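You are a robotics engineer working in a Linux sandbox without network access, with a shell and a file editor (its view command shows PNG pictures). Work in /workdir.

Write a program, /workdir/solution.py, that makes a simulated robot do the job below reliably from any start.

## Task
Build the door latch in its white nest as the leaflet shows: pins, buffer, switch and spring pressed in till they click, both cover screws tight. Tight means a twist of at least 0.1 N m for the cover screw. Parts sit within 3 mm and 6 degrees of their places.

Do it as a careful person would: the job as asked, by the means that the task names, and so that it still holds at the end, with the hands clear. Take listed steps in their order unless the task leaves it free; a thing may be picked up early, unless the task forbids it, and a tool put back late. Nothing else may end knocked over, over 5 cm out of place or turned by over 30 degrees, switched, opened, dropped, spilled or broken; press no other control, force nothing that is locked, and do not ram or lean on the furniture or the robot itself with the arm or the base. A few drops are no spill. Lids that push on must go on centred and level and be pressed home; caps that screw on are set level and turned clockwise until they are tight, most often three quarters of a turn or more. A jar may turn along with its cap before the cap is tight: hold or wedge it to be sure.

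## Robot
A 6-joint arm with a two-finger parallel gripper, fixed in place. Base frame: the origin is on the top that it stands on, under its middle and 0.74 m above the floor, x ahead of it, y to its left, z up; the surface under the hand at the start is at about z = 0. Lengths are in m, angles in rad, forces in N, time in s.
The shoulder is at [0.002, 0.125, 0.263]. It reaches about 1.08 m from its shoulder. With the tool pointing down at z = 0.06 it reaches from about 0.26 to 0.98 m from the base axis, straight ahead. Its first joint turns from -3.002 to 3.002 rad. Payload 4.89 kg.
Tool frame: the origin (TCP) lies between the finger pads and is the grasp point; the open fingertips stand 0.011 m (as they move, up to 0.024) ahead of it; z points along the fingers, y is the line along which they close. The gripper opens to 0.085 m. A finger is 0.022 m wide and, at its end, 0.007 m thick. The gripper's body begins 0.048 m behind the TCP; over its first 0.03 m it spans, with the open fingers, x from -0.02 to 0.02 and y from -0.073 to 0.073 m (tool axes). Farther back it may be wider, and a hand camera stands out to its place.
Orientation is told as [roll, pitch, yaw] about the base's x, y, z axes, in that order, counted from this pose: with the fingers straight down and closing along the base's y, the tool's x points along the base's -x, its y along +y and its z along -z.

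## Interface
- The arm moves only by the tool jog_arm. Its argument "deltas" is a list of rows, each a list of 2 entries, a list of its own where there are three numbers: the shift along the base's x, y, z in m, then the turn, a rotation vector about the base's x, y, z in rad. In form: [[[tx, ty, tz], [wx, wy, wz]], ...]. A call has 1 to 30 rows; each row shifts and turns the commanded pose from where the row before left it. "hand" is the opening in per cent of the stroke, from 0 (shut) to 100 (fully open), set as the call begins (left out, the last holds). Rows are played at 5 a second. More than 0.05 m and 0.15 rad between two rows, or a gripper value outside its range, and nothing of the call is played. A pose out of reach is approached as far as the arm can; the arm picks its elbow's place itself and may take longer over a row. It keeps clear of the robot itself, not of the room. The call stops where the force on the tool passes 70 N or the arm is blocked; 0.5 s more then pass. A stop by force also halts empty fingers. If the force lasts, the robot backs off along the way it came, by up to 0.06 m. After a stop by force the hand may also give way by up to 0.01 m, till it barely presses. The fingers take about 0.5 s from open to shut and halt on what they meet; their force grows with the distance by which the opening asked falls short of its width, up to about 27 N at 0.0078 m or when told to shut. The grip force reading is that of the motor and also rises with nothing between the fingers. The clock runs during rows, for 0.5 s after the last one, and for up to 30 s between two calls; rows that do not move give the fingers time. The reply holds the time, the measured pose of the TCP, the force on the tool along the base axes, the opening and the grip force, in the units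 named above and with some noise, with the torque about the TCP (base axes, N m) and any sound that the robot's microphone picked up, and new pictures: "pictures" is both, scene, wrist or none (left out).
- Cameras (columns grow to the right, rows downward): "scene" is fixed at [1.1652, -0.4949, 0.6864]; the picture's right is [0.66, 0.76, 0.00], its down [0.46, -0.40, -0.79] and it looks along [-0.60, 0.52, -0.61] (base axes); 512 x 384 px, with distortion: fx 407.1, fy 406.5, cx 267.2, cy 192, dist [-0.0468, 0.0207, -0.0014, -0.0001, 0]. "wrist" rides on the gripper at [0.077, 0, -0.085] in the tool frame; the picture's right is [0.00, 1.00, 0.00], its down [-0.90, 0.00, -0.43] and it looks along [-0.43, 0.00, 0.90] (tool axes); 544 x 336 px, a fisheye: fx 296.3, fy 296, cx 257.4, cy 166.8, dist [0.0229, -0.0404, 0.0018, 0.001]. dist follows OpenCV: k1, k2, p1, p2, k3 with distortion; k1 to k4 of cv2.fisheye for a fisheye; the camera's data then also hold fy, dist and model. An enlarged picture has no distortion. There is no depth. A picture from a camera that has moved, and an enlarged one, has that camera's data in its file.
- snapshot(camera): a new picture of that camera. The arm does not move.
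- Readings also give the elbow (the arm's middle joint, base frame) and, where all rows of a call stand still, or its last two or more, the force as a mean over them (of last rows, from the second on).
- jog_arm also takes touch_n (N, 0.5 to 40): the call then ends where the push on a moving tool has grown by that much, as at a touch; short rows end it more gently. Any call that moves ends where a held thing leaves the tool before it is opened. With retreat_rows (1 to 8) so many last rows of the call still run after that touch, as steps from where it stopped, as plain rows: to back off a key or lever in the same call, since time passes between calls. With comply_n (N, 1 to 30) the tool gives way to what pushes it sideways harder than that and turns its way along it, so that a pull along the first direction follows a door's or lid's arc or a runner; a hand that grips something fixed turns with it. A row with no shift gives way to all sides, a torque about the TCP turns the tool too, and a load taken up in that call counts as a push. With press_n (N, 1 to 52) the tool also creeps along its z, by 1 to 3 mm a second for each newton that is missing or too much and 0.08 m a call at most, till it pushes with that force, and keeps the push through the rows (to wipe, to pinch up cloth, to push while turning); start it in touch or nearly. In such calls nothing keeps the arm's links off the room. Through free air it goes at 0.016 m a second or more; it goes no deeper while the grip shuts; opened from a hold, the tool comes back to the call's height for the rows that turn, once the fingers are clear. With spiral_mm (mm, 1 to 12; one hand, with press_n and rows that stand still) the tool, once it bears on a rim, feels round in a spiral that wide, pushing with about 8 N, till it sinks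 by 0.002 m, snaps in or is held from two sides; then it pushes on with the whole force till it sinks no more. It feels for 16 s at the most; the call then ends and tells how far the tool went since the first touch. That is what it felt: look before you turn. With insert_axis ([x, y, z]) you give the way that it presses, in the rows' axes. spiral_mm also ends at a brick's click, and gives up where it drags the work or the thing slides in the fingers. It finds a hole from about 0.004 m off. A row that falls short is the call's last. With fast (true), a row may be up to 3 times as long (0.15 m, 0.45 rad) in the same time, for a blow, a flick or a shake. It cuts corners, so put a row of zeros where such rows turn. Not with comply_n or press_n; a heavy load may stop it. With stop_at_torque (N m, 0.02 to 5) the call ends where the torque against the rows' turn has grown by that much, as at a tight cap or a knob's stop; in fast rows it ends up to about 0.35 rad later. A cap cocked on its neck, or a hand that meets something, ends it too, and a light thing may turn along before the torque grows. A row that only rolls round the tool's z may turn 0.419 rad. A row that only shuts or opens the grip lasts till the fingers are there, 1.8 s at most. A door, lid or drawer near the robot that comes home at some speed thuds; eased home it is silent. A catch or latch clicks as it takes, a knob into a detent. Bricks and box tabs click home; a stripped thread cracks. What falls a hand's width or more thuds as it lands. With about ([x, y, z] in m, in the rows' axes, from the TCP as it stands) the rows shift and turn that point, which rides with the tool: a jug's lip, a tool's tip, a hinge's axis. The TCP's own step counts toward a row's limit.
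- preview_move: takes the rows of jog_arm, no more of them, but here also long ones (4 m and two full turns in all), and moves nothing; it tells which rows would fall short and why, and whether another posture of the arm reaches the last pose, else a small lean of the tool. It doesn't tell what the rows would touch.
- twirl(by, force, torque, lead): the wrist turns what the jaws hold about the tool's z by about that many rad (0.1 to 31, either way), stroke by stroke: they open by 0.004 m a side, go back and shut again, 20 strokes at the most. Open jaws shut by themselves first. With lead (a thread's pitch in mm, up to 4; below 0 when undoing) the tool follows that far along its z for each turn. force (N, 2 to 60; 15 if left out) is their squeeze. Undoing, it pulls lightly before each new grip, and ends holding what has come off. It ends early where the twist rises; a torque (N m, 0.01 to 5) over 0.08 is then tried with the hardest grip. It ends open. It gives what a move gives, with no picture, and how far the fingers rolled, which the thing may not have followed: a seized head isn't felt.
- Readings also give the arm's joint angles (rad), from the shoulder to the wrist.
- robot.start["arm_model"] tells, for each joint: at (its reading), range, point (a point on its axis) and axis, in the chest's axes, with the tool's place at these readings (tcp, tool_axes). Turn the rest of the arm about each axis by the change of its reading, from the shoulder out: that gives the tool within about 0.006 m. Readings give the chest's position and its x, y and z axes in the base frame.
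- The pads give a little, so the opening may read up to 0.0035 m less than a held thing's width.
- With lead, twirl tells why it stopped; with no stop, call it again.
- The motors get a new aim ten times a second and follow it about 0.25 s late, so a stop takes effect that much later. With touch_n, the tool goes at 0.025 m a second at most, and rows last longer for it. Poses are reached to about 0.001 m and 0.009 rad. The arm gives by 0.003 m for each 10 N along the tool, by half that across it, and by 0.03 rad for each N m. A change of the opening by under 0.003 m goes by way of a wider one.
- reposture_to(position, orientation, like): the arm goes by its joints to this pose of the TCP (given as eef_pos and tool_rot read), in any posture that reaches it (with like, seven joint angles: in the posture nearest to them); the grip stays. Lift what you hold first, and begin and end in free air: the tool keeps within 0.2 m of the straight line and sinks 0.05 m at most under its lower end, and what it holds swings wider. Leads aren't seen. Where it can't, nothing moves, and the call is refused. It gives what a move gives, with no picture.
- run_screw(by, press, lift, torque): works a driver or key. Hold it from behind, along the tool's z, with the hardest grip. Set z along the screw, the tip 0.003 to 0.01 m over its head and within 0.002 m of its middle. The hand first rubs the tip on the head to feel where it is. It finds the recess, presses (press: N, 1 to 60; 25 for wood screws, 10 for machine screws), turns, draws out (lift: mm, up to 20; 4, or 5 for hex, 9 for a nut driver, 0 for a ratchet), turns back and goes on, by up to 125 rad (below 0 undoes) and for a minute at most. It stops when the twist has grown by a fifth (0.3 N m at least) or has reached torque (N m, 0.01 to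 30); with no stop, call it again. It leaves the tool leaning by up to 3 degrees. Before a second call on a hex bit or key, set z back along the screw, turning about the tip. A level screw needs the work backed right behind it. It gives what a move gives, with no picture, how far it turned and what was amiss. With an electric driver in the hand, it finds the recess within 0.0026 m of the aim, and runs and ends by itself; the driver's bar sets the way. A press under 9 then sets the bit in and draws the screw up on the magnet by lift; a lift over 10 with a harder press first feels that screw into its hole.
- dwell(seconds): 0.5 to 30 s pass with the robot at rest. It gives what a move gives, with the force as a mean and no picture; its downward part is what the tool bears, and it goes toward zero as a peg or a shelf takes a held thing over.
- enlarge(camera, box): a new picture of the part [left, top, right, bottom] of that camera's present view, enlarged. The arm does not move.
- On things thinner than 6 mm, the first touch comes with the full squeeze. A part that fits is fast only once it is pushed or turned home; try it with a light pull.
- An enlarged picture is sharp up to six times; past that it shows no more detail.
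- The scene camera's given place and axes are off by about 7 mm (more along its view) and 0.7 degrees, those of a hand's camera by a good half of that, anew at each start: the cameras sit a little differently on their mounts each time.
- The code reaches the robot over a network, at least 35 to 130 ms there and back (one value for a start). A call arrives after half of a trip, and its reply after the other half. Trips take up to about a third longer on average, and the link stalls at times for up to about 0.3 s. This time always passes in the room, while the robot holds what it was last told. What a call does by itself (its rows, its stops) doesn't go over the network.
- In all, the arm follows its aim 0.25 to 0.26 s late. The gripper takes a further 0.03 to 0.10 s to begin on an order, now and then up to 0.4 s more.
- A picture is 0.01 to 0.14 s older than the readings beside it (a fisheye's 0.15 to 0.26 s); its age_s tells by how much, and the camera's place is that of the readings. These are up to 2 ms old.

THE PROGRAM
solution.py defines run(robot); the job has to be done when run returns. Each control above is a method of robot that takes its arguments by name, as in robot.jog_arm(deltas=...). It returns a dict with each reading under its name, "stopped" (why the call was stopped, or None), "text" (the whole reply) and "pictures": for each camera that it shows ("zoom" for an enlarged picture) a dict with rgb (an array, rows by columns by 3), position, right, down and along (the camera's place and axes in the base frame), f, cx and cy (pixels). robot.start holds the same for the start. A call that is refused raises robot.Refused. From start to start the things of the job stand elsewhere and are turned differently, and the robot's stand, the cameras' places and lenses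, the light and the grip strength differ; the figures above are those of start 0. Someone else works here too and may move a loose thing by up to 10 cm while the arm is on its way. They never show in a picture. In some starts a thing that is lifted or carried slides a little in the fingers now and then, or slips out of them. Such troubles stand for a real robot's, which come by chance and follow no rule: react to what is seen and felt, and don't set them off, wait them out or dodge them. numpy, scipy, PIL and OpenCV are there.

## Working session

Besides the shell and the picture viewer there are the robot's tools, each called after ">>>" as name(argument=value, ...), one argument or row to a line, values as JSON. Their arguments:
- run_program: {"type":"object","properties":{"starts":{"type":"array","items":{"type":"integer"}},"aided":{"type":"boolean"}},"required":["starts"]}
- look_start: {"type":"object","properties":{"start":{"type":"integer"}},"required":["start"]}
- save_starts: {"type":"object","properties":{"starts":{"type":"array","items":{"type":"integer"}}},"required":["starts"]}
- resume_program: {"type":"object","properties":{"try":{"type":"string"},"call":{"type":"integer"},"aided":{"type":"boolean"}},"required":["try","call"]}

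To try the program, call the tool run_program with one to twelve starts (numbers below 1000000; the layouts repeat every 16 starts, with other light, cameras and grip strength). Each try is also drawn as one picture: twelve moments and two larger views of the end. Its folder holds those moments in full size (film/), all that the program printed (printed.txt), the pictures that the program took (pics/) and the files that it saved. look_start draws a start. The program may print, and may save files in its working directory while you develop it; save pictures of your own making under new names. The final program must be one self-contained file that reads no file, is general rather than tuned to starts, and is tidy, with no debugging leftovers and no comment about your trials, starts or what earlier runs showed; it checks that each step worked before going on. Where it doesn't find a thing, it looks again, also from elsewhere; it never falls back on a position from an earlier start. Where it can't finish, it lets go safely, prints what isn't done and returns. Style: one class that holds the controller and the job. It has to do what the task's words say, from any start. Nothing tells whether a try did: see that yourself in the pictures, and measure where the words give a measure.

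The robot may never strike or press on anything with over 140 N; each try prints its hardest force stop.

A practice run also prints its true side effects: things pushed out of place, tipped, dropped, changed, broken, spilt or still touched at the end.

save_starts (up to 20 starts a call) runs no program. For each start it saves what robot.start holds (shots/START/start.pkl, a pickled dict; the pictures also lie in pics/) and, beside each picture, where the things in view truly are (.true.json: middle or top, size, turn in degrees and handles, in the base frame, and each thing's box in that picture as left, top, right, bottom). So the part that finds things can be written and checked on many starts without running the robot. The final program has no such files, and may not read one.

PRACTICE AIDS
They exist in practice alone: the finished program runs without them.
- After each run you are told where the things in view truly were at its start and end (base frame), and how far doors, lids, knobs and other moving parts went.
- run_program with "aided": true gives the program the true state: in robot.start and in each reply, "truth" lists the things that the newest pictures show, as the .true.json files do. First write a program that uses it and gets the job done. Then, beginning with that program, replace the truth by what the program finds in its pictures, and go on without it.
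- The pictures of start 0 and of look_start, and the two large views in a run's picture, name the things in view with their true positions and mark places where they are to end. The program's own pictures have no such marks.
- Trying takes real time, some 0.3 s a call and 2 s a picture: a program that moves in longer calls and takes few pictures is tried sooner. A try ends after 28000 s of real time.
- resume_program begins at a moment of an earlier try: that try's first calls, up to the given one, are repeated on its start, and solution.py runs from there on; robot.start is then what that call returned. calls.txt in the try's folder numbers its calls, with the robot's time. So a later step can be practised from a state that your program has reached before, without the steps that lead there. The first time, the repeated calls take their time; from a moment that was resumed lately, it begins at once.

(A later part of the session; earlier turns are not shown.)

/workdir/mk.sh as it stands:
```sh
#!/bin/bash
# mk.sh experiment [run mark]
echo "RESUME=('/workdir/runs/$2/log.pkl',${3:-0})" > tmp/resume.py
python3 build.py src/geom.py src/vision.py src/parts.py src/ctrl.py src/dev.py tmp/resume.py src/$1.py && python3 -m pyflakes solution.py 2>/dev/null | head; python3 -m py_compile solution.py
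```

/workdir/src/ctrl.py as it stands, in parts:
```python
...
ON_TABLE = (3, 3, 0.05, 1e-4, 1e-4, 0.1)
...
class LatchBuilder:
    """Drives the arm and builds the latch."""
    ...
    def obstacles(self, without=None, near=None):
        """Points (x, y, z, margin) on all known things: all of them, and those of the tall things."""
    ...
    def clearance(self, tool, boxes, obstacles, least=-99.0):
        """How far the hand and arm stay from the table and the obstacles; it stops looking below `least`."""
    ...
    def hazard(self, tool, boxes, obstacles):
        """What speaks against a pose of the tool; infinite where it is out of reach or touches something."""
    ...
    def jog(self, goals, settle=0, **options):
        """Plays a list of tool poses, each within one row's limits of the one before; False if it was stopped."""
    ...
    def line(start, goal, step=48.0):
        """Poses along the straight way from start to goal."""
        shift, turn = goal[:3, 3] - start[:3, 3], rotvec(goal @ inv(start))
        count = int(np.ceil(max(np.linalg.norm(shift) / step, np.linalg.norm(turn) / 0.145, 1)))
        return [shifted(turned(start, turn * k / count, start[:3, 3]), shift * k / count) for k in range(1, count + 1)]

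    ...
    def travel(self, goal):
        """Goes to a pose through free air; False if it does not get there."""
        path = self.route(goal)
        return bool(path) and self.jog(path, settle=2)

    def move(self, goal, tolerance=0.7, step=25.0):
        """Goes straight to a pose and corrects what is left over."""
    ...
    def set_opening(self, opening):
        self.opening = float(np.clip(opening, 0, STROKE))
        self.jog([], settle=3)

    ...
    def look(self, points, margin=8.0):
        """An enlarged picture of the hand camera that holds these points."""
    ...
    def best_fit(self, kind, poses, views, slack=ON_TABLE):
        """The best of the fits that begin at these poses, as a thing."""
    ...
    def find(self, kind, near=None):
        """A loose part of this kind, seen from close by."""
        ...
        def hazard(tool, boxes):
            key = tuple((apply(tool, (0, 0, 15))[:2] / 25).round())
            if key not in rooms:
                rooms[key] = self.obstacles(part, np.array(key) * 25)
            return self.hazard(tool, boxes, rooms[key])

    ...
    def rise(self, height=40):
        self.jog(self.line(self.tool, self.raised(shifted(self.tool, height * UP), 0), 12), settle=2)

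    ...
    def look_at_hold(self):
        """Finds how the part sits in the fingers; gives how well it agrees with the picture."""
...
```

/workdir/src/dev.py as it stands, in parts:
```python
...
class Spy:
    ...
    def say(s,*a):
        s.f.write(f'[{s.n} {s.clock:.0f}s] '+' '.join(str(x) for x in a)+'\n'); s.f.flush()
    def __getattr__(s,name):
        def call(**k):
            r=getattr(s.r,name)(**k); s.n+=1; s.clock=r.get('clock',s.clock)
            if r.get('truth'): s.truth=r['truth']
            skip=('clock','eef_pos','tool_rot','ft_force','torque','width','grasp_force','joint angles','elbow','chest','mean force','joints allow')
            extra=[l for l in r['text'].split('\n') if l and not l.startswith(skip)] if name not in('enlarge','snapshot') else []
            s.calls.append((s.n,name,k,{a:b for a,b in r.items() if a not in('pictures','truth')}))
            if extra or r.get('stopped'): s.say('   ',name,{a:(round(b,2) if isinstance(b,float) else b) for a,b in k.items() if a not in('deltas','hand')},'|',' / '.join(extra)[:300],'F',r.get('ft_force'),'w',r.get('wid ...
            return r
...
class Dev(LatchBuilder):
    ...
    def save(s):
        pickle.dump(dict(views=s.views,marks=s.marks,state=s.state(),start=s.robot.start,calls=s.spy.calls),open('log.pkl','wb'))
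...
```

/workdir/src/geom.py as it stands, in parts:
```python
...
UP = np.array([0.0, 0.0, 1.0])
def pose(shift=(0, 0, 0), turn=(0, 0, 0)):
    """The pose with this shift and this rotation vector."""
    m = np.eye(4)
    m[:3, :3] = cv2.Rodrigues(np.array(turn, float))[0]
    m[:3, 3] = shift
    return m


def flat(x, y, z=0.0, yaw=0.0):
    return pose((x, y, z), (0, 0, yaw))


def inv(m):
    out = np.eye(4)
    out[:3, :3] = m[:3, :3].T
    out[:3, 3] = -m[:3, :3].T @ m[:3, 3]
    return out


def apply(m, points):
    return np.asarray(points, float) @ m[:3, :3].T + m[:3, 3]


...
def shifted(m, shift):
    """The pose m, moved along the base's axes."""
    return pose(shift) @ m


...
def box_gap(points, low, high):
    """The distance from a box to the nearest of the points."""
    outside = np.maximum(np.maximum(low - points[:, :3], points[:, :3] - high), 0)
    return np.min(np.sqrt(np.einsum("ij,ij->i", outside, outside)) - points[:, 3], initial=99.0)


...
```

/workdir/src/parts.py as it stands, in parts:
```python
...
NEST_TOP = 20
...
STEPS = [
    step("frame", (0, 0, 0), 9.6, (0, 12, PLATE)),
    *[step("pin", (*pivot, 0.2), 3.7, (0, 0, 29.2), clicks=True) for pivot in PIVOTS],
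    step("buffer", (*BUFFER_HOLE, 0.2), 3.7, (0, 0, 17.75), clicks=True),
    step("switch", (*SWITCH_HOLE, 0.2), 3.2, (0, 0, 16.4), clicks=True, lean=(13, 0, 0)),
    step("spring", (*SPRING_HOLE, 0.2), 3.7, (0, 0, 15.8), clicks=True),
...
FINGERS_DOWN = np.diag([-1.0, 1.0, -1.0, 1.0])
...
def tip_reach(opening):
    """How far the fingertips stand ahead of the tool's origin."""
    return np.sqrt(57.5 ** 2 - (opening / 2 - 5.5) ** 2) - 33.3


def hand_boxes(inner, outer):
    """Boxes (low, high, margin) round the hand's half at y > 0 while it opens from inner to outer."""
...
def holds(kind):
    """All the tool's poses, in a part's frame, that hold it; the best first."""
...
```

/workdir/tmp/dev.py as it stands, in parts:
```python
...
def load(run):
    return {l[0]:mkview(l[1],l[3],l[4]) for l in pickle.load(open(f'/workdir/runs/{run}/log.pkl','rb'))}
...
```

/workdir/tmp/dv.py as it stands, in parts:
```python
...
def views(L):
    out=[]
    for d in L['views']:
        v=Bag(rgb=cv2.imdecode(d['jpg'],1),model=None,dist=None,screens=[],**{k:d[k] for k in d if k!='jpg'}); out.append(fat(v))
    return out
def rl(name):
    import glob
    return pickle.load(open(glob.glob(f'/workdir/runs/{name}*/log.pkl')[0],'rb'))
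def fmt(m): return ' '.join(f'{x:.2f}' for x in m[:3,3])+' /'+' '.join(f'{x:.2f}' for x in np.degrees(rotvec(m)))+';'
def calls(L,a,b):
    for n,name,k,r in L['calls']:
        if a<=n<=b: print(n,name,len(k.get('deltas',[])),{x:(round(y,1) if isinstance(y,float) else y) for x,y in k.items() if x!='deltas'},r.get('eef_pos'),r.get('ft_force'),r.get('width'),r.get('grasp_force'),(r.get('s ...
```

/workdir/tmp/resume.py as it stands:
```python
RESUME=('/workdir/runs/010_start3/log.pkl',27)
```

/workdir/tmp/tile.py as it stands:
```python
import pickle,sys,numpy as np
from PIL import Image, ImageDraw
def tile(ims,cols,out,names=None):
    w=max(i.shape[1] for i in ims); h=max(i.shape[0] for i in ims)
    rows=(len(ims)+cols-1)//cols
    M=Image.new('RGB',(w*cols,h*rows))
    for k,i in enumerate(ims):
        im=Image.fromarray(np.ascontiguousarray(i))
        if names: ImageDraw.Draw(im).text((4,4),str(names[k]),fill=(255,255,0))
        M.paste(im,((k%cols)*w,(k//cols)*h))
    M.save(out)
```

```bash
cd /workdir; cat tmp/off.py | head -50; cat > tmp/st.py <<'E'
from dv import *
import ctrl
from ctrl import *
class Fake:
    def __init__(s,start): s.start=start
def restore(name,n=None):
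    L=rl(name); b=LatchBuilder(Fake(L['start']))
    S=L['state'] if n is None else L['marks'][n]
    for k,v in pickle.loads(S['all']).items(): setattr(b,k,v)
    for t in [*b.fixed.values(),*b.loose,*b.built]+([b.held] if b.held else []): t.shape=b.shapes[t.kind]
    return b,L
E
cat > tmp/t1.py <<'E'
from st import *
b,L=restore('015_start3')
part=[t for t in b.loose if t.kind=='switch'][0]
step=STEPS[4]
seat=b.fixed["nest"].where @ flat(0, 0, NEST_TOP) @ step.seat
print([(t.kind,fmt(t.where)) for t in b.loose])
ob=b.obstacles(part,seat[:3,3]); op=b.obstacles(part,part.where[:3,3])
for lean in (0,8,13,18,-13):
  tg=seat@pose((0,0,1),np.radians((lean,0,0)))
  for h in holds('switch')[:400:1]:
    if abs(h.tool[2,2])<0.999 or abs((inv(h.tool))[0,3])>3: continue
    own=part.shape.cloud; local=np.c_[apply(inv(h.tool),own),np.zeros(len(own))]; local[:,1]=abs(local[:,1])
    g=min(box_gap(local, low, high) for low, high, _ in hand_boxes(h.width + 2, h.width + 6))
    print(lean,round(h.cost,1),fmt(h.tool),'own',round(g,2),'pick',round(b.clearance(part.where@h.tool,hand_boxes(h.width,h.width+9),op),2),'place',round(b.clearance(tg@h.tool,hand_boxes(h.width,h.width+4.5),ob),2)) if h.cost<1.5 and h.tool[0,0]<0 else None
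E
cd tmp; python3 t1.py
```

```text
import sys,time; sys.path.insert(0,'/workdir/tmp')
from dv import *
from ctrl import *
NM={'frame':'latch frame','cover':'latch cover','claw':'latch claw','pawl':'latch pawl','lever':'release lever','pin':'pivot pin','screw':'cover screw','buffer':'rubber buffer','switch':'micro switch','spring':'pawl spring'}
def report(b,T):
    line=''; used=set()
    for t in b.loose:
        m=apply(t.where,t.shape.middle); d={n:np.linalg.norm(np.array(x['centre'])*1000-m) for n,x in T.items() if n.startswith(NM[t.kind]) and 'centre' in x}
        n=min(d,key=d.get) if d else None; ok=n and d[n]<6
        if ok: used.add(n)
        line+=f" {t.kind}{'' if ok else '??'}:{t.agreement:.2f}/{t.evidence:.0f}"+(f"(t{np.degrees(angle_between(t.where[:3,2],UP)):.0f})" if t.where[2,2]<0.99 else '')+('' if ok else str(apply(inv(b.fixed['nest'].where),m).round(0)))
    return line+' MISSING '+str([n for n in T if n not in used and n.rstrip('2') in NM.values()])
if __name__=='__main__':
  for s in map(int,sys.argv[1:]):
    L,N,M,V=survey(s); b=LatchBuilder(Bag(start=L['start'])); b.mount=M; t=time.time()
    for v in V: v.screens=[(b.shapes["finger"], v.tool @ flat(0, 0, tip_reach(85), side) @ flat(0, 42.5)) for side in (0, np.pi)]
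    b.fixed['nest']=b.thing('nest',N); b.grey=table_colour(V); b.find_furniture(V+[make_view(L['start']['pictures']['scene'])]); t1=time.time()-t
    b.update(V,FACES)
    print(s,report(b,truth(s)),round(t1),round(time.time()-t),flush=True)
    pickle.dump(dict(fixed={k:t.where for k,t in b.fixed.items()},loose=[(t.kind,t.where) for t in b.loose]),open(f'tmp/world{s}.pkl','wb'))
[('cover', '362.85 334.96 -0.00 /-0.00 -0.00 27.32;'), ('claw', '401.14 172.51 -0.00 /0.00 0.00 -22.85;'), ('pawl', '157.21 354.74 -0.00 /-0.00 -0.00 -10.47;'), ('lever', '217.37 293.61 0.01 /-0.00 -0.00 52.97;'), ('screw', '-34.94 154.93 13.64 /46.51 -123.96 21.30;'), ('screw', '582.15 354.03 0.00 /0.00 -0.00 0.40;'), ('spring', '731.45 142.79 0.44 /-19.44 -2.62 -163.59;'), ('screw', '161.13 148.79 13.64 /-4.43 -130.72 -2.03;'), ('screw', '787.94 120.96 -0.03 /-0.00 0.00 0.16;'), ('switch', '517.96 378.23 0.02 /0.00 -0.00 -59.99;')]
0 0.1 1.00 -3.50 26.43 /0.00 180.00 0.00; own 0.0 pick 3.32 place 0.0
0 0.2 1.00 -3.50 28.43 /0.00 180.00 0.00; own 0.0 pick 5.32 place 0.0
0 0.5 1.00 -3.50 30.43 /0.00 180.00 0.00; own 0.0 pick 7.32 place 0.0
0 0.6 -3.00 -3.50 26.43 /0.00 180.00 0.00; own 0.0 pick 3.32 place 0.0
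0 0.7 -3.00 -3.50 28.43 /0.00 180.00 0.00; own 0.0 pick 5.32 place 0.0
0 0.8 1.00 -3.50 31.43 /0.00 180.00 0.00; own 0.0 pick 8.32 place 0.0
0 1.0 -3.00 -3.50 30.43 /0.00 180.00 0.00; own 0.0 pick 7.32 place 0.0
0 1.2 1.00 -3.50 32.43 /0.00 180.00 0.00; own 0.0 pick 9.32 place 0.0
0 1.3 -3.00 -3.50 31.43 /0.00 180.00 0.00; own 0.0 pick 8.32 place 0.0
8 0.1 1.00 -3.50 26.43 /0.00 180.00 0.00; own 0.0 pick 3.32 place 0.0
8 0.2 1.00 -3.50 28.43 /0.00 180.00 0.00; own 0.0 pick 5.32 place 0.0
8 0.5 1.00 -3.50 30.43 /0.00 180.00 0.00; own 0.0 pick 7.32 place 0.0
8 0.6 -3.00 -3.50 26.43 /0.00 180.00 0.00; own 0.0 pick 3.32 place 0.0
8 0.7 -3.00 -3.50 28.43 /0.00 180.00 0.00; own 0.0 pick 5.32 place 0.0
8 0.8 1.00 -3.50 31.43 /0.00 180.00 0.00; own 0.0 pick 8.32 place 0.0
8 1.0 -3.00 -3.50 30.43 /0.00 180.00 0.00; own 0.0 pick 7.32 place 0.0
8 1.2 1.00 -3.50 32.43 /0.00 180.00 0.00; own 0.0 pick 9.32 place 0.0
8 1.3 -3.00 -3.50 31.43 /0.00 180.00 0.00; own 0.0 pick 8.32 place 0.0
13 0.1 1.00 -3.50 26.43 /0.00 180.00 0.00; own 0.0 pick 3.32 place 0.0
13 0.2 1.00 -3.50 28.43 /0.00 180.00 0.00; own 0.0 pick 5.32 place 0.0
13 0.5 1.00 -3.50 30.43 /0.00 180.00 0.00; own 0.0 pick 7.32 place 0.0
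13 0.6 -3.00 -3.50 26.43 /0.00 180.00 0.00; own 0.0 pick 3.32 place 0.0
13 0.7 -3.00 -3.50 28.43 /0.00 180.00 0.00; own 0.0 pick 5.32 place 0.0
13 0.8 1.00 -3.50 31.43 /0.00 180.00 0.00; own 0.0 pick 8.32 place 0.0
13 1.0 -3.00 -3.50 30.43 /0.00 180.00 0.00; own 0.0 pick 7.32 place 0.0
13 1.2 1.00 -3.50 32.43 /0.00 180.00 0.00; own 0.0 pick 9.32 place 0.0
13 1.3 -3.00 -3.50 31.43 /0.00 180.00 0.00; own 0.0 pick 8.32 place 0.0
18 0.1 1.00 -3.50 26.43 /0.00 180.00 0.00; own 0.0 pick 3.32 place -1.0
18 0.2 1.00 -3.50 28.43 /0.00 180.00 0.00; own 0.0 pick 5.32 place 0.0
18 0.5 1.00 -3.50 30.43 /0.00 180.00 0.00; own 0.0 pick 7.32 place 0.0
18 0.6 -3.00 -3.50 26.43 /0.00 180.00 0.00; own 0.0 pick 3.32 place -1.0
18 0.7 -3.00 -3.50 28.43 /0.00 180.00 0.00; own 0.0 pick 5.32 place 0.0
18 0.8 1.00 -3.50 31.43 /0.00 180.00 0.00; own 0.0 pick 8.32 place 0.0
18 1.0 -3.00 -3.50 30.43 /0.00 180.00 0.00; own 0.0 pick 7.32 place 0.0
18 1.2 1.00 -3.50 32.43 /0.00 180.00 0.00; own 0.0 pick 9.32 place 0.0
18 1.3 -3.00 -3.50 31.43 /0.00 180.00 0.00; own 0.0 pick 8.32 place 0.0
-13 0.1 1.00 -3.50 26.43 /0.00 180.00 0.00; own 0.0 pick 3.32 place 0.0
-13 0.2 1.00 -3.50 28.43 /0.00 180.00 0.00; own 0.0 pick 5.32 place 0.0
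-13 0.5 1.00 -3.50 30.43 /0.00 180.00 0.00; own 0.0 pick 7.32 place 0.0
-13 0.6 -3.00 -3.50 26.43 /0.00 180.00 0.00; own 0.0 pick 3.32 place 0.0
-13 0.7 -3.00 -3.50 28.43 /0.00 180.00 0.00; own 0.0 pick 5.32 place 0.0
-13 0.8 1.00 -3.50 31.43 /0.00 180.00 0.00; own 0.0 pick 8.32 place 0.0
-13 1.0 -3.00 -3.50 30.43 /0.00 180.00 0.00; own 0.0 pick 7.32 place 0.0
-13 1.2 1.00 -3.50 32.43 /0.00 180.00 0.00; own 0.0 pick 9.32 place 0.0
-13 1.3 -3.00 -3.50 31.43 /0.00 180.00 0.00; own 0.0 pick 8.32 place 0.0
```

```bash
cd /workdir; ls runs; for r in 011_start0 012_start0 013_start3 014_start3 012_start3 014_start0; do [ -f runs/$r/trace.txt ] && { echo == $r; grep -n -i -A7 "plan switch" runs/$r/trace.txt | cut -c1-230; }; done; cat src/x_b.py; python3 - <<'E'
import json
for t in json.load(open('/workdir/shots/3/pics/000_scene.true.json'))['things']:
    if 'switch' in t['name'] or 'screw' in t['name'] or 'spring' in t['name']: print(t)
E
```

```text
002_start1
003_start0
004_start0
005_start0
006_start0
007_start7
008_start0
008_start1
008_start10
008_start13
008_start14
008_start2
008_start3
008_start4
008_start5
008_start6
008_start8
008_start9
009_start0
009_start3
009_start4
009_start6
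010_start0
010_start3
011_start0
012_start0
013_start3
014_start3
015_start3
== 011_start0
== 012_start0
== 013_start3
== 014_start3
import re
def run(robot):
    b=Dev(robot); say=b.say; out=[]
    try:
        foot=b.arm.foot*(1,1,0)
        b.travel(flat(560,100,300)@FINGERS_DOWN)
        for z in (30,150,300):
          for az in (-45,-20,0,20,40,60,80,100):
            line=f'z{z} az{az}:'
            for lean in (0,15,-20):
              for yaw in (0,90,-90,150):
                if lean and yaw: continue
                T=lambda r,zz: shifted(flat(0,0,0,np.radians(az))@pose((r,0,zz),(0,np.radians(lean),0))@flat(0,0,0,np.radians(yaw))@FINGERS_DOWN,foot)
                path=b.arc(b.tool,T(480,300)); path=path[::-1][::6][::-1]+[T(480,z)]; k=len(path); rs=np.arange(370,140,-10); path+=[T(r,z) for r in rs]
                rows=[[((g[:3,3]-l[:3,3])/1000).tolist(),rotvec(g@inv(l)).tolist()] for l,g in zip([b.tool]+path,path)][:30]
                r=b.spy.r.preview_move(deltas=rows); t=r.get('would fall short')
                m=re.search(r'row (\d+): ([^;]*);',t) if t else None
                i=int(m.group(1))-1-k if m else None
                line+=f" l{lean}y{yaw}={'ok' if not m else (rs[i] if i>=0 else 'path')}{'' if not m or 'body' in t else '('+m.group(2)[:22]+')'}"
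                if not t and not out: out.append(1); say(r['text'])
            say(line)
    except Exception:
        say(traceback.format_exc())
{'name': 'micro switch', 'centre': [0.515, 0.376, 0.008], 'size': [0.022, 0.017, 0.017], 'yaw': -60.0, 'tilt': 0, 'foot_top_z': [0.0, 0.017], 'box': [338, 186, 346, 195]}
{'name': 'pawl spring', 'centre': [0.741, 0.145, 0.007], 'size': [0.027, 0.012, 0.016], 'yaw': -165.0, 'tilt': 11, 'foot_top_z': [-0.004, 0.017], 'box': [343, 298, 357, 310]}
{'name': 'cover screw', 'centre': [0.788, 0.121, 0.008], 'size': [0.011, 0.011, 0.016], 'yaw': 6.0, 'tilt': 0, 'foot_top_z': [0.0, 0.016], 'box': [357, 322, 362, 328]}
```

```bash
cd /workdir; for r in 011_start0 012_start0 013_start3; do echo == $r; grep -n -i -A6 "switch" runs/$r/trace.txt | cut -c1-250 | head -30; done
```

```text
== 011_start0
1:[30 58s] found frame 475.64 -42.76 -0.01 /-0.0 -0.0 -145.8; frame:0.87! cover:0.78 claw:0.78 pawl:0.79 lever:0.82 switch:0.72 pin:0.61 screw:0.56 buffer:0.91 pin:0.59 spring:0.70(t14) screw:0.51
2-[30 58s] plan (np.float64(0.3), '0.00 40.30 32.07 /0.0 180.0 0.0;', 12.4) 0.3
3-[42 77s] hold 4.2 23.6 [ 0.3  0.6 -4. ] -0.07 0.09 -0.55 /-0.8 -0.0 -0.3; 0.29 0.56 -0.03 /0.8 -0.0 0.3; 0.44
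4-[47 86s] hover True 4.2 0.19 0.43 -0.09 /0.6 -0.4 -0.3; 0.61
5-[50 90s] MARK above frame real 39 cpu 3
6-[50 90s] before 0.68 0.72 12.77 /0.2 -0.1 -0.2; [ 0.5 -0.6 -4.4]
7-[51 91s]     jog_arm {'touch_n': 5} | stopped in row 5: the force on the tool changed by as much as was asked; the commanded pose now lies on the row's line, as far along as the tool got F [-0.9, -1.3, -3.3] w 0.0042
--
11:[60 107s] found pin 934.96 172.95 -0.00 /-0.0 -0.0 -1.4; cover:0.78 claw:0.78 pawl:0.79 lever:0.82 switch:0.72 screw:0.56 buffer:0.91 pin:0.59 spring:0.70(t14) screw:0.51 pin:0.73!
12-[60 107s] plan (np.float64(0.4), '0.00 0.00 33.20 /0.0 180.0 0.0;', 19) 0.1
13-[72 124s] hold 10.1 26.8 [-0.5  0.5 -0.7] 1.04 0.47 0.05 /0.6 -3.1 0.0; 0.75 0.12 0.00 /-0.6 -3.1 -0.0; 0.64
14-[77 132s] hover True 10.1 0.33 -0.05 -0.03 /-0.2 -0.7 0.0; 0.68
15-[77 132s] frame off 0.13 -0.21 0.00 /-0.0 -0.0 0.0; 0.37
16-[80 135s] MARK above pin real 82 cpu 6
17-[80 135s] before 0.11 0.33 5.43 /0.1 -0.2 -0.0; [ 0.3 -0.7 -1.5]
--
32:[99 159s] found pin 641.88 24.02 -0.00 /-0.0 -0.0 -2.5; cover:0.78 claw:0.78 pawl:0.79 lever:0.82 switch:0.72 screw:0.56 buffer:0.91 spring:0.70(t14) screw:0.51 pin:0.65!
33-[99 159s] plan (np.float64(0.2), '0.00 0.00 33.20 /0.0 180.0 0.0;', 19) 0.1
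34-[111 177s] hold 9.799999999999999 27.2 [ 0.2 -0.9  0.1] -0.41 0.48 0.00 /0.8 -0.7 -0.0; 0.82 0.01 0.00 /-0.8 -0.7 0.0; 0.63
35-[116 183s] hover True 9.799999999999999 -0.12 -0.01 -0.00 /-0.1 0.3 0.1; 0.66
36-[116 183s] frame off 0.59 0.42 0.00 /0.0 -0.0 0.0; 0.45
37-[119 187s] MARK above pin real 138 cpu 8
38-[119 187s] before -0.21 -0.62 5.73 /-0.2 -0.0 0.3; [-0.1 -0.7 -0.6]
--
53:[138 211s] found buffer 770.73 246.89 -0.01 /-0.0 0.0 -2.3; cover:0.78 claw:0.78 pawl:0.79 lever:0.82 switch:0.72 screw:0.56 spring:0.70(t14) screw:0.51 buffer:0.72!
54-[138 211s] plan (np.float64(0.6), '0.00 0.00 30.67 /0.0 180.0 0.0;', 24) 0.2
55-[150 230s] hold 15.4 26.7 [ 0.3  0.1 -0.5] -0.29 0.72 0.02 /0.6 0.1 -0.0; 0.24 0.40 -0.01 /-0.6 0.1 0.0; 0.81
56-[155 236s] hover True 15.4 -0.05 -0.08 0.00 /-0.4 0.2 -0.0; 0.9
57-[155 236s] frame off -0.13 0.51 0.00 /0.0 -0.0 0.0; 0.79
58-[158 240s] MARK above buffer real 201 cpu 10
== 012_start0
== 013_start3
2:[29 52s] preview {'stopped': None, 'text': "would fall short: row 1 (row 1: the arm would meet the robot's body; short by 0.075 m and 0.052 rad; no clear posture reaches the last pose from here; it does with the tool turned by [0.087, 0.244, 0.0] r
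3-[30 52s]     preview_move {} | would fall short: row 1 (row 1: the arm would meet the robot's body; short by 0.088 m and 0.524 rad; no clear posture reaches the last pose from here; it does with the tool turned by [0.192, 0.192, 0.0] rad about the 
4:[30 52s] preview {'stopped': None, 'text': "would fall short: row 1 (row 1: the arm would meet the robot's body; short by 0.088 m and 0.524 rad; no clear posture reaches the last pose from here; it does with the tool turned by [0.192, 0.192, 0.0] r
5-[31 52s]     preview_move {} | would fall short: row 1 (row 1: joint 3 at its end (1 is at the shoulder); short by 0.226 m and 0.628 rad; no clear posture reaches the last pose from here) F None w None
6:[31 52s] preview {'stopped': None, 'text': 'would fall short: row 1 (row 1: joint 3 at its end (1 is at the shoulder); short by 0.226 m and 0.628 rad; no clear posture reaches the last pose from here)', 'would fall short': 'row 1 (row 1: joint 3 at
7-[33 57s] found frame 363.52 47.80 -0.00 /-0.0 -0.0 -174.9;
8-[33 57s] plan (np.float64(1.8), '0.00 40.30 32.07 /0.0 180.0 0.0;', 12.4) 0.4
9-[46 83s] hover True 4.0 0.66 0.67 -0.04 /1.1 0.2 -0.1; 0.5
10-[49 86s] MARK above frame real 32 cpu 2
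11-[49 86s] before 1.27 1.21 12.01 /0.2 -0.5 0.2; [ 0.3  0.3 -3.3]
12-[50 90s] after -0.40 0.03 5.23 /-1.9 -0.3 -0.4; [-1.1  0.5 -1.1] [-0.07, 0.0, 0.0] 4.0
--
46:[145 247s] found switch 517.97 378.35 -0.02 /0.0 -0.0 -59.7;
47-[145 247s] plan (np.float64(4.3), '0.00 0.00 38.50 /0.0 180.0 0.0;', 18.5) 0.2
48-[159 274s] pick failed 23.0
```

```bash
cd /workdir; sed -n 66,110p runs/011_start0/trace.txt | cut -c1-220; cd tmp; python3 - <<'E'
from dv import *
L=rl('013_start3'); calls(L,146,162)
V=[v for v in views(L) if 140<=v.n<=162]; print([v.n for v in V])
L2=rl('011_start0'); V2=[v for v in views(L2) if v.tag=='switch']; print([v.n for v in V2])
cv2.imwrite('/workdir/tmp/o.png',cv2.cvtColor(np.vstack([np.hstack([cv2.resize(v.rgb,(400,400)) for v in (W+W+W)[:4]]) for W in (V,V2[-4:])]),cv2.COLOR_RGB2BGR))
E
```

```text
[163 245s] press 0.07 0.74 1.07 /0.1 0.1 -0.2; [-2.8  0.1  8.4] 14.9
[164 246s] press -0.07 -0.03 1.17 /0.1 0.1 -0.2; [-4.6 -0.2 12.9] 14.9
[165 248s] press -0.13 -0.03 1.17 /0.1 0.2 -0.2; [-4.9 -0.7 15.4] 14.9
[166 249s] press -0.04 -0.05 1.17 /-0.0 0.2 -0.2; [-6.4 -0.5 17.7] 14.9
[167 250s] press -0.04 -0.05 1.07 /-0.0 0.2 -0.2; [-8.2 -0.8 22.8] 14.9
[168 251s] eased -0.04 -0.05 1.07 /-0.0 0.2 -0.2; [-3.  -0.5  6.3]
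[173 256s] placed 0.98 -0.31 0.01 /-0.0 0.0 -1.0; 0.91
[173 256s] MARK buffer real 228 cpu 10
[177 266s] found switch 630.20 -43.00 -0.00 /0.0 0.0 -151.3; cover:0.78 claw:0.78 pawl:0.79 lever:0.82 screw:0.56 spring:0.70(t14) screw:0.51 switch:0.68!
[177 266s] plan (np.float64(4.3), '1.00 -3.50 34.93 /0.0 180.0 0.0;', 25.5) 0.1
[190 290s] hold 16.400000000000002 27.0 [ 0.2 -0.4  0.7] -0.33 -0.03 0.06 /-0.8 0.7 0.1; -0.07 0.49 0.01 /0.8 0.7 -0.1; 0.94
[195 299s] hover True 16.400000000000002 0.19 0.03 -0.00 /0.5 -0.3 0.0; 0.94
[195 299s] frame off 0.67 0.21 -0.00 /-0.0 0.0 -0.1; 0.65
[198 302s] MARK above switch real 276 cpu 14
[198 302s] before 0.28 0.43 6.63 /0.3 -0.0 -0.1; [-1.3  2.1  9.1]
[199 303s]     jog_arm {'touch_n': 5} | stopped in row 3: the force on the tool changed by as much as was asked; the commanded pose now lies on the row's line, as far along as the tool got F [-1.0, 0.2, 1.8] w 0.0164
[199 303s] touch 0.01 0.25 6.72 /0.1 0.3 -0.1; [ 0.3 -1.9 -7.3]
[200 304s] press 0.05 -0.02 6.71 /-0.1 -0.1 -0.1; [ 1.3 -0.1 -3.8] 16.400000000000002
[201 306s] press 0.07 -0.02 6.71 /-0.1 -0.0 0.0; [-1.2 -2.7 -1.6] 16.400000000000002
[202 307s] press 0.07 0.09 6.62 /0.1 -0.0 0.0; [-2.9 -3.3  3.2] 16.400000000000002
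[203 308s] press 0.14 0.06 6.62 /0.2 -0.1 0.0; [-1.9 -0.8  6.5] 16.400000000000002
[204 309s] press 0.11 0.16 6.53 /0.4 -0.1 0.0; [-3.2  0.3 11.3] 16.400000000000002
[205 310s] press 0.10 0.13 6.54 /0.5 -0.1 0.1; [-4.6 -0.9 14. ] 16.400000000000002
[206 311s] press 0.10 0.20 6.45 /0.6 -0.1 0.1; [-5.8 -0.7 19.2] 16.400000000000002
[207 312s] press 0.10 0.23 6.45 /0.7 -0.1 0.1; [-6.9 -0.6 21.6] 16.400000000000002
[208 314s] eased 0.14 0.12 6.53 /0.3 -0.1 0.1; [-3.6 -0.3  9. ]
[213 319s] placed 0.84 -0.32 0.00 /0.0 0.0 0.1; 0.75
[213 319s] MARK switch real 298 cpu 14
[218 332s] found spring 948.32 -70.44 0.42 /-19.4 -2.7 -163.3; cover:0.78 claw:0.78 pawl:0.79 lever:0.82 screw:0.56 screw:0.51 spring:0.71!(t14)
[218 332s] plan (np.float64(8.7), '4.12 0.00 37.34 /-0.0 -170.0 -0.0;', 20.6) 0.9
[230 350s] hold 12.1 26.4 [-0.9 -0.3 -0.2] 1.70 0.32 -0.33 /0.4 -3.3 -0.1; 0.57 0.08 0.45 /-0.4 -3.3 0.2; 0.79
[235 360s] hover True 12.1 0.14 0.07 0.12 /0.3 -0.9 -0.0; 0.8
[235 360s] frame off 0.35 -0.16 0.00 /0.0 -0.0 -0.1; 0.9
[238 363s] MARK above spring real 342 cpu 18
[238 363s] before 0.09 -0.11 5.61 /-0.3 -0.1 0.4; [3.1 1.1 2.8]
[239 364s]     jog_arm {'touch_n': 5} | stopped in row 3: the force on the tool changed by as much as was asked; the commanded pose now lies on the row's line, as far along as the tool got F [0.2, 0.3, 1.2] w 0.0121
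[239 364s] touch -0.08 -0.01 5.92 /-0.3 -0.0 0.4; [-2.9 -0.8 -1.6]
[240 365s] press -0.56 -0.01 5.95 /-0.0 0.3 -0.1; [-1.8 -2.7  1.6] 12.1
[241 366s] press -0.26 0.19 5.75 /-0.0 0.3 -0.1; [-1.1 -2.1  3.8] 12.1
[242 368s] press 0.59 -0.01 2.91 /0.1 -0.1 -0.1; [ 1.  -1.   2.7] 12.1
[243 369s] press 0.62 0.16 2.72 /0.1 -0.0 -0.1; [ 0.3 -1.2  6.2] 12.1
[244 370s] press 0.72 0.26 2.62 /0.1 -0.0 -0.1; [ 0.2 -1.7  8.2] 12.1
[245 371s] press 1.11 0.01 2.94 /-0.2 0.2 -0.1; [-3.6 -1.  10.7] 12.1
[246 372s] press 0.98 -0.35 2.72 /-0.3 0.0 -0.2; [-2.1 -0.6 14.8] 12.1
[247 373s] press 1.21 -0.29 2.74 /-0.3 0.2 -0.1; [-3.2 -1.6 18.3] 12.1
146 jog_arm 30 {'hand': 21.8} [0.5174, 0.3785, 0.0792] [0.5, -0.5, 0.6] 0.0189 0.2  
147 enlarge 0 {'camera': 'wrist', 'box': [203, 130, 283, 210]} None None None None  
148 jog_arm 3 {'hand': 21.8} [0.5179, 0.3795, 0.0646] [0.7, 0.0, 0.0] 0.0189 0.0  
149 jog_arm 3 {'hand': 21.8} [0.5179, 0.3781, 0.0648] [0.6, -0.5, -0.3] 0.0183 0.1  
150 jog_arm 3 {'hand': 21.8} [0.5188, 0.3783, 0.0636] [0.4, -0.5, 0.4] 0.0183 0.0  
151 jog_arm 8 {'hand': 21.8, 'touch_n': 4} [0.5186, 0.3785, 0.0376] [0.1, -0.4, -0.4] 0.0183 0.1  
152 jog_arm 3 {'hand': 21.8} [0.5181, 0.3794, 0.0387] [0.1, 0.3, -0.9] 0.0183 0.1  
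153 jog_arm 3 {'hand': 21.8} [0.518, 0.3784, 0.0388] [-0.2, 0.1, 0.6] 0.0183 0.1  
154 jog_arm 3 {'hand': 21.8} [0.518, 0.3784, 0.0388] [-0.2, -1.2, 0.2] 0.0183 0.0  
155 jog_arm 3 {'hand': 0.0} [0.5181, 0.3785, 0.0406] [-0.5, -0.1, 5.1] 0.0 16.8  
156 jog_arm 3 {'hand': 26.5} [0.5181, 0.3785, 0.0406] [-0.7, -0.4, 0.1] 0.023 0.2  
157 jog_arm 4 {'hand': 26.5} [0.5187, 0.378, 0.0791] [-0.7, -0.6, -0.9] 0.023 0.0  
158 jog_arm 3 {'hand': 26.5} [0.5181, 0.3785, 0.0797] [-0.4, 0.8, 1.2] 0.023 0.0  
159 jog_arm 3 {'hand': 26.5} [0.5187, 0.3792, 0.0816] [0.4, -0.7, -0.5] 0.023 0.0  
[141, 143, 145, 147]
[175, 177, 180, 190, 195, 213]
```

```bash
cd /workdir; cat > src/x_c.py <<'E'
def run(robot):
    b=Dev(robot); say=b.say
    def tr(k): return [(t['centre'],t['foot_top_z'],t['yaw'],t['tilt']) for t in b.spy.truth or [] if k in t['name']]
    def exact(goal,tol=0.35):
        for i in range(10):
            b.jog(b.line(b.tool,goal,10),settle=2)
            e=(goal-b.tool)[:3,3]
            if abs(e[2])<tol and np.linalg.norm(e)<0.7: break
        return i+1,e.round(1)
    try:
        part=b.find('switch')
        for name,y,w,top,bite,pitch,soft in (('plunger',-3.5,16.5,13.4,2.5,30,1),('plunger',-3.5,16.5,13.4,1.6,30,1),('plunger',-3.5,16.5,13.4,1.6,0,1),('plunger',-3.5,16.5,13.4,1.0,0,1),
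                                       ('body',0,9.5,16.4,2.4,0,1),('body',0,9.5,16.4,2.4,25,1),('body',0,9.5,16.4,1.6,0,1),('body',0,9.5,16.4,2.4,0,0)):
            best=None
            for ang in (0,np.pi):
                for sg in (1,-1):
                    p=np.radians(pitch)*sg
                    for side in ((11,-11) if pitch else (0,)):
                        h=flat(1,y,top-bite,ang)@pose(turn=(0,p,0))@FINGERS_DOWN@pose((side,0,-tip_reach(w)))
                        low=min(apply(h,[(11,0,tip_reach(w)),(-11,0,tip_reach(w))])[:,2])
                        if low<top-bite-0.01: continue
                        c=b.hazard(part.where@h,hand_boxes(w,w+7),b.obstacles(part,part.where[:3,3]))
                        if best is None or c<best[0]: best=(c,h)
            h=best[1]; b.opening=w+7
            b.travel(shifted(part.where@h,40*UP))
            seen=b.best_fit('switch',[part.where],[b.look(apply(part.where,part.shape.hull))],(1,1,*ON_TABLE[2:])); part.where=seen.where
            g=part.where@h
            b.move(shifted(g,8*UP)); say(name,bite,pitch,soft,'exact',exact(g))
            if soft:
                b.set_opening(w-1.5); say(' soft',b.width,b.force,b.reply['grasp_force'],fmt(inv(g)@b.tool))
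            b.set_opening(0); say(' hard',b.width,b.force,b.reply['grasp_force'],fmt(inv(g)@b.tool))
            t0=b.tool
            if b.width>5:
                b.jog(b.line(b.tool,shifted(b.tool,12*UP),5),2); b.held=Bag(kind='switch',shape=part.shape,where=inv(h),width=w,reading=b.width); b.look_at_hold(); say(' lifted',b.width,tr('switch')); b.held=None
                exact(shifted(t0,0.2*UP))
            b.set_opening(w+7); b.rise(); b.look(apply(part.where,part.shape.hull)); say(' after',tr('switch'))
            part=b.best_fit('switch',[part.where],[b.look(apply(part.where,part.shape.hull))])
            if part.agreement<0.5: say('lost'); break
            b.loose=[t for t in b.loose if t.kind!='switch']+[part]
    except Exception:
        say(traceback.format_exc())
    b.save()
E
./mk.sh x_c 015_start3 150
```

```text
(no output)
```

>>> resume_program(
  try="015_start3",
  call=150,
  aided=true,
)

```text
start 3: the program ran to its end; ended at 375 s after 82 calls; force stops 0; side effects: none; picture: runs/016_start3/film.png
truly, at the start (base frame, m): latch frame middle [0.364, 0.047, 0.012], turned -175.0 degrees; latch claw middle [0.413, 0.166, 0.008], turned -23.0 degrees; latch pawl middle [0.15, 0.338, 0.008], turned -10.0 degrees; release lever middle [0.238, 0.303, 0.01], turned 52.0 degrees; latch cover middle [0.359, 0.342, 0.009], turned 27.0 degrees; pivot pin middle [0.552, 0.155, 0.015], turned 24.0 degrees; pivot pin middle [0.486, 0.451, 0.015], turned 134.0 degrees; rubber buffer middle [0.583, 0.399, 0.009], turned 121.0 degrees; micro switch middle [0.515, 0.376, 0.008], turned -60.0 degrees; pawl spring middle [0.741, 0.145, 0.007], turned -165.0 degrees; cover screw middle [0.788, 0.121, 0.008], turned 6.0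 degrees; leaflet middle [0.56, 0.601, 0.133], turned 0.0 degrees
truly, at the end (base frame, m): latch frame middle [0.5, 0.27, 0.032], turned 0.0 degrees; latch claw middle [0.413, 0.166, 0.008], turned -23.0 degrees; latch pawl middle [0.15, 0.338, 0.008], turned -10.0 degrees; release lever middle [0.238, 0.303, 0.01], turned 52.0 degrees; latch cover middle [0.359, 0.342, 0.009], turned 27.0 degrees; pivot pin middle [0.474, 0.262, 0.035], turned -19.0 degrees; pivot pin middle [0.528, 0.28, 0.035], turned 117.0 degrees; rubber buffer middle [0.5, 0.287, 0.029], turned 31.0 degrees; micro switch middle [0.51, 0.374, 0.006], turned -60.0 degrees; pawl spring middle [0.741, 0.145, 0.007], turned -165.0 degrees; cover screw middle [0.788, 0.121, 0.008], turned 6.0 degrees; cover screw middle [0.581, 0.354, 0.008], turned -15.0 degrees; electric cross screwdriver shaft middle [0.722, 0.413, 0.055], turned to -0.0 degrees (shut 0.0, open 360.0); way bar (green end pushed in: it drives in; red: o middle [0.72, 0.408, 0.108], slid to 0.005 (shut -0.005, open 0.005); tool block middle [0.722, 0.413, 0.035], turned -18.0 degrees; leaflet middle [0.56, 0.601, 0.133], turned 0.0 degrees
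truly, parts that move: way bar (green end pushed in: it drives in; red: o slides from -5 (shut) to 5 (open) mm: 5 at the start, 5 to 5 on the way, 5 at the end; electric cross screwdriver shaft turns from 0 (shut) to 360 (open) degrees: -0 at the start, -0 to -0 on the way, -0 at the end
```

```bash
cd /workdir; cut -c1-220 runs/016_start3/trace.txt
```

```text
[166 300s] plunger 2.5 30 1 exact (5, array([ 0.1, -0.5,  0.2]))
[167 301s]  soft 16.8 [-0.5 -0.3  0.6] 4.5 0.36 0.14 0.28 /-0.4 -0.2 0.1;
[168 302s]  hard 16.8 [-0.2  0.6  0.5] 24.0 0.36 0.14 0.28 /-0.4 -0.2 0.1;
[170 304s] hold 0.13 0.14 0.04 /-0.1 0.3 -0.3; 0.9479297789479282
[170 304s]  lifted 16.8 [([0.516, 0.377, 0.021], [0.013, 0.03], -60.0, 1)]
[174 309s]  after [([0.516, 0.377, 0.008], [0.0, 0.017], -60.0, 0)]
[189 326s] plunger 1.6 30 1 exact (10, array([-0.9,  0.5, -0.3]))
[190 327s]  soft 16.9 [-0.3  0.6  0.4] 4.5 -0.91 0.28 -0.33 /-0.4 -0.2 -0.2;
[191 328s]  hard 16.9 [ 0.6  1.  -0.5] 23.1 -0.91 0.28 -0.33 /-0.4 -0.2 -0.2;
[193 330s] hold 0.17 0.20 -0.06 /-0.2 -1.7 -0.2; 0.9405377902414489
[193 330s]  lifted 16.9 [([0.516, 0.378, 0.02], [0.011, 0.029], -60.0, 2)]
[205 344s]  after [([0.517, 0.378, 0.008], [0.0, 0.017], -59.0, 0)]
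[214 354s] plunger 1.6 0 1 exact (2, array([ 0.3, -0.1,  0.2]))
[215 356s]  soft 14.8 [ 0.   0.3 -0.1] 0.3 0.30 -0.22 0.10 /0.1 -0.0 0.1;
[216 357s]  hard 10.6 [-0.5  0.5  1.6] 26.5 0.35 -0.30 -0.30 /0.1 -0.0 0.1;
[218 359s] hold 0.23 -0.05 0.01 /-0.1 0.3 -0.2; 0.19824486314453765
[218 359s]  lifted 10.5 [([0.517, 0.376, 0.018], [0.008, 0.029], -60.0, 13)]
[231 375s]  after [([0.51, 0.374, 0.006], [-0.006, 0.018], -60.0, 38)]
[232 375s] lost
```

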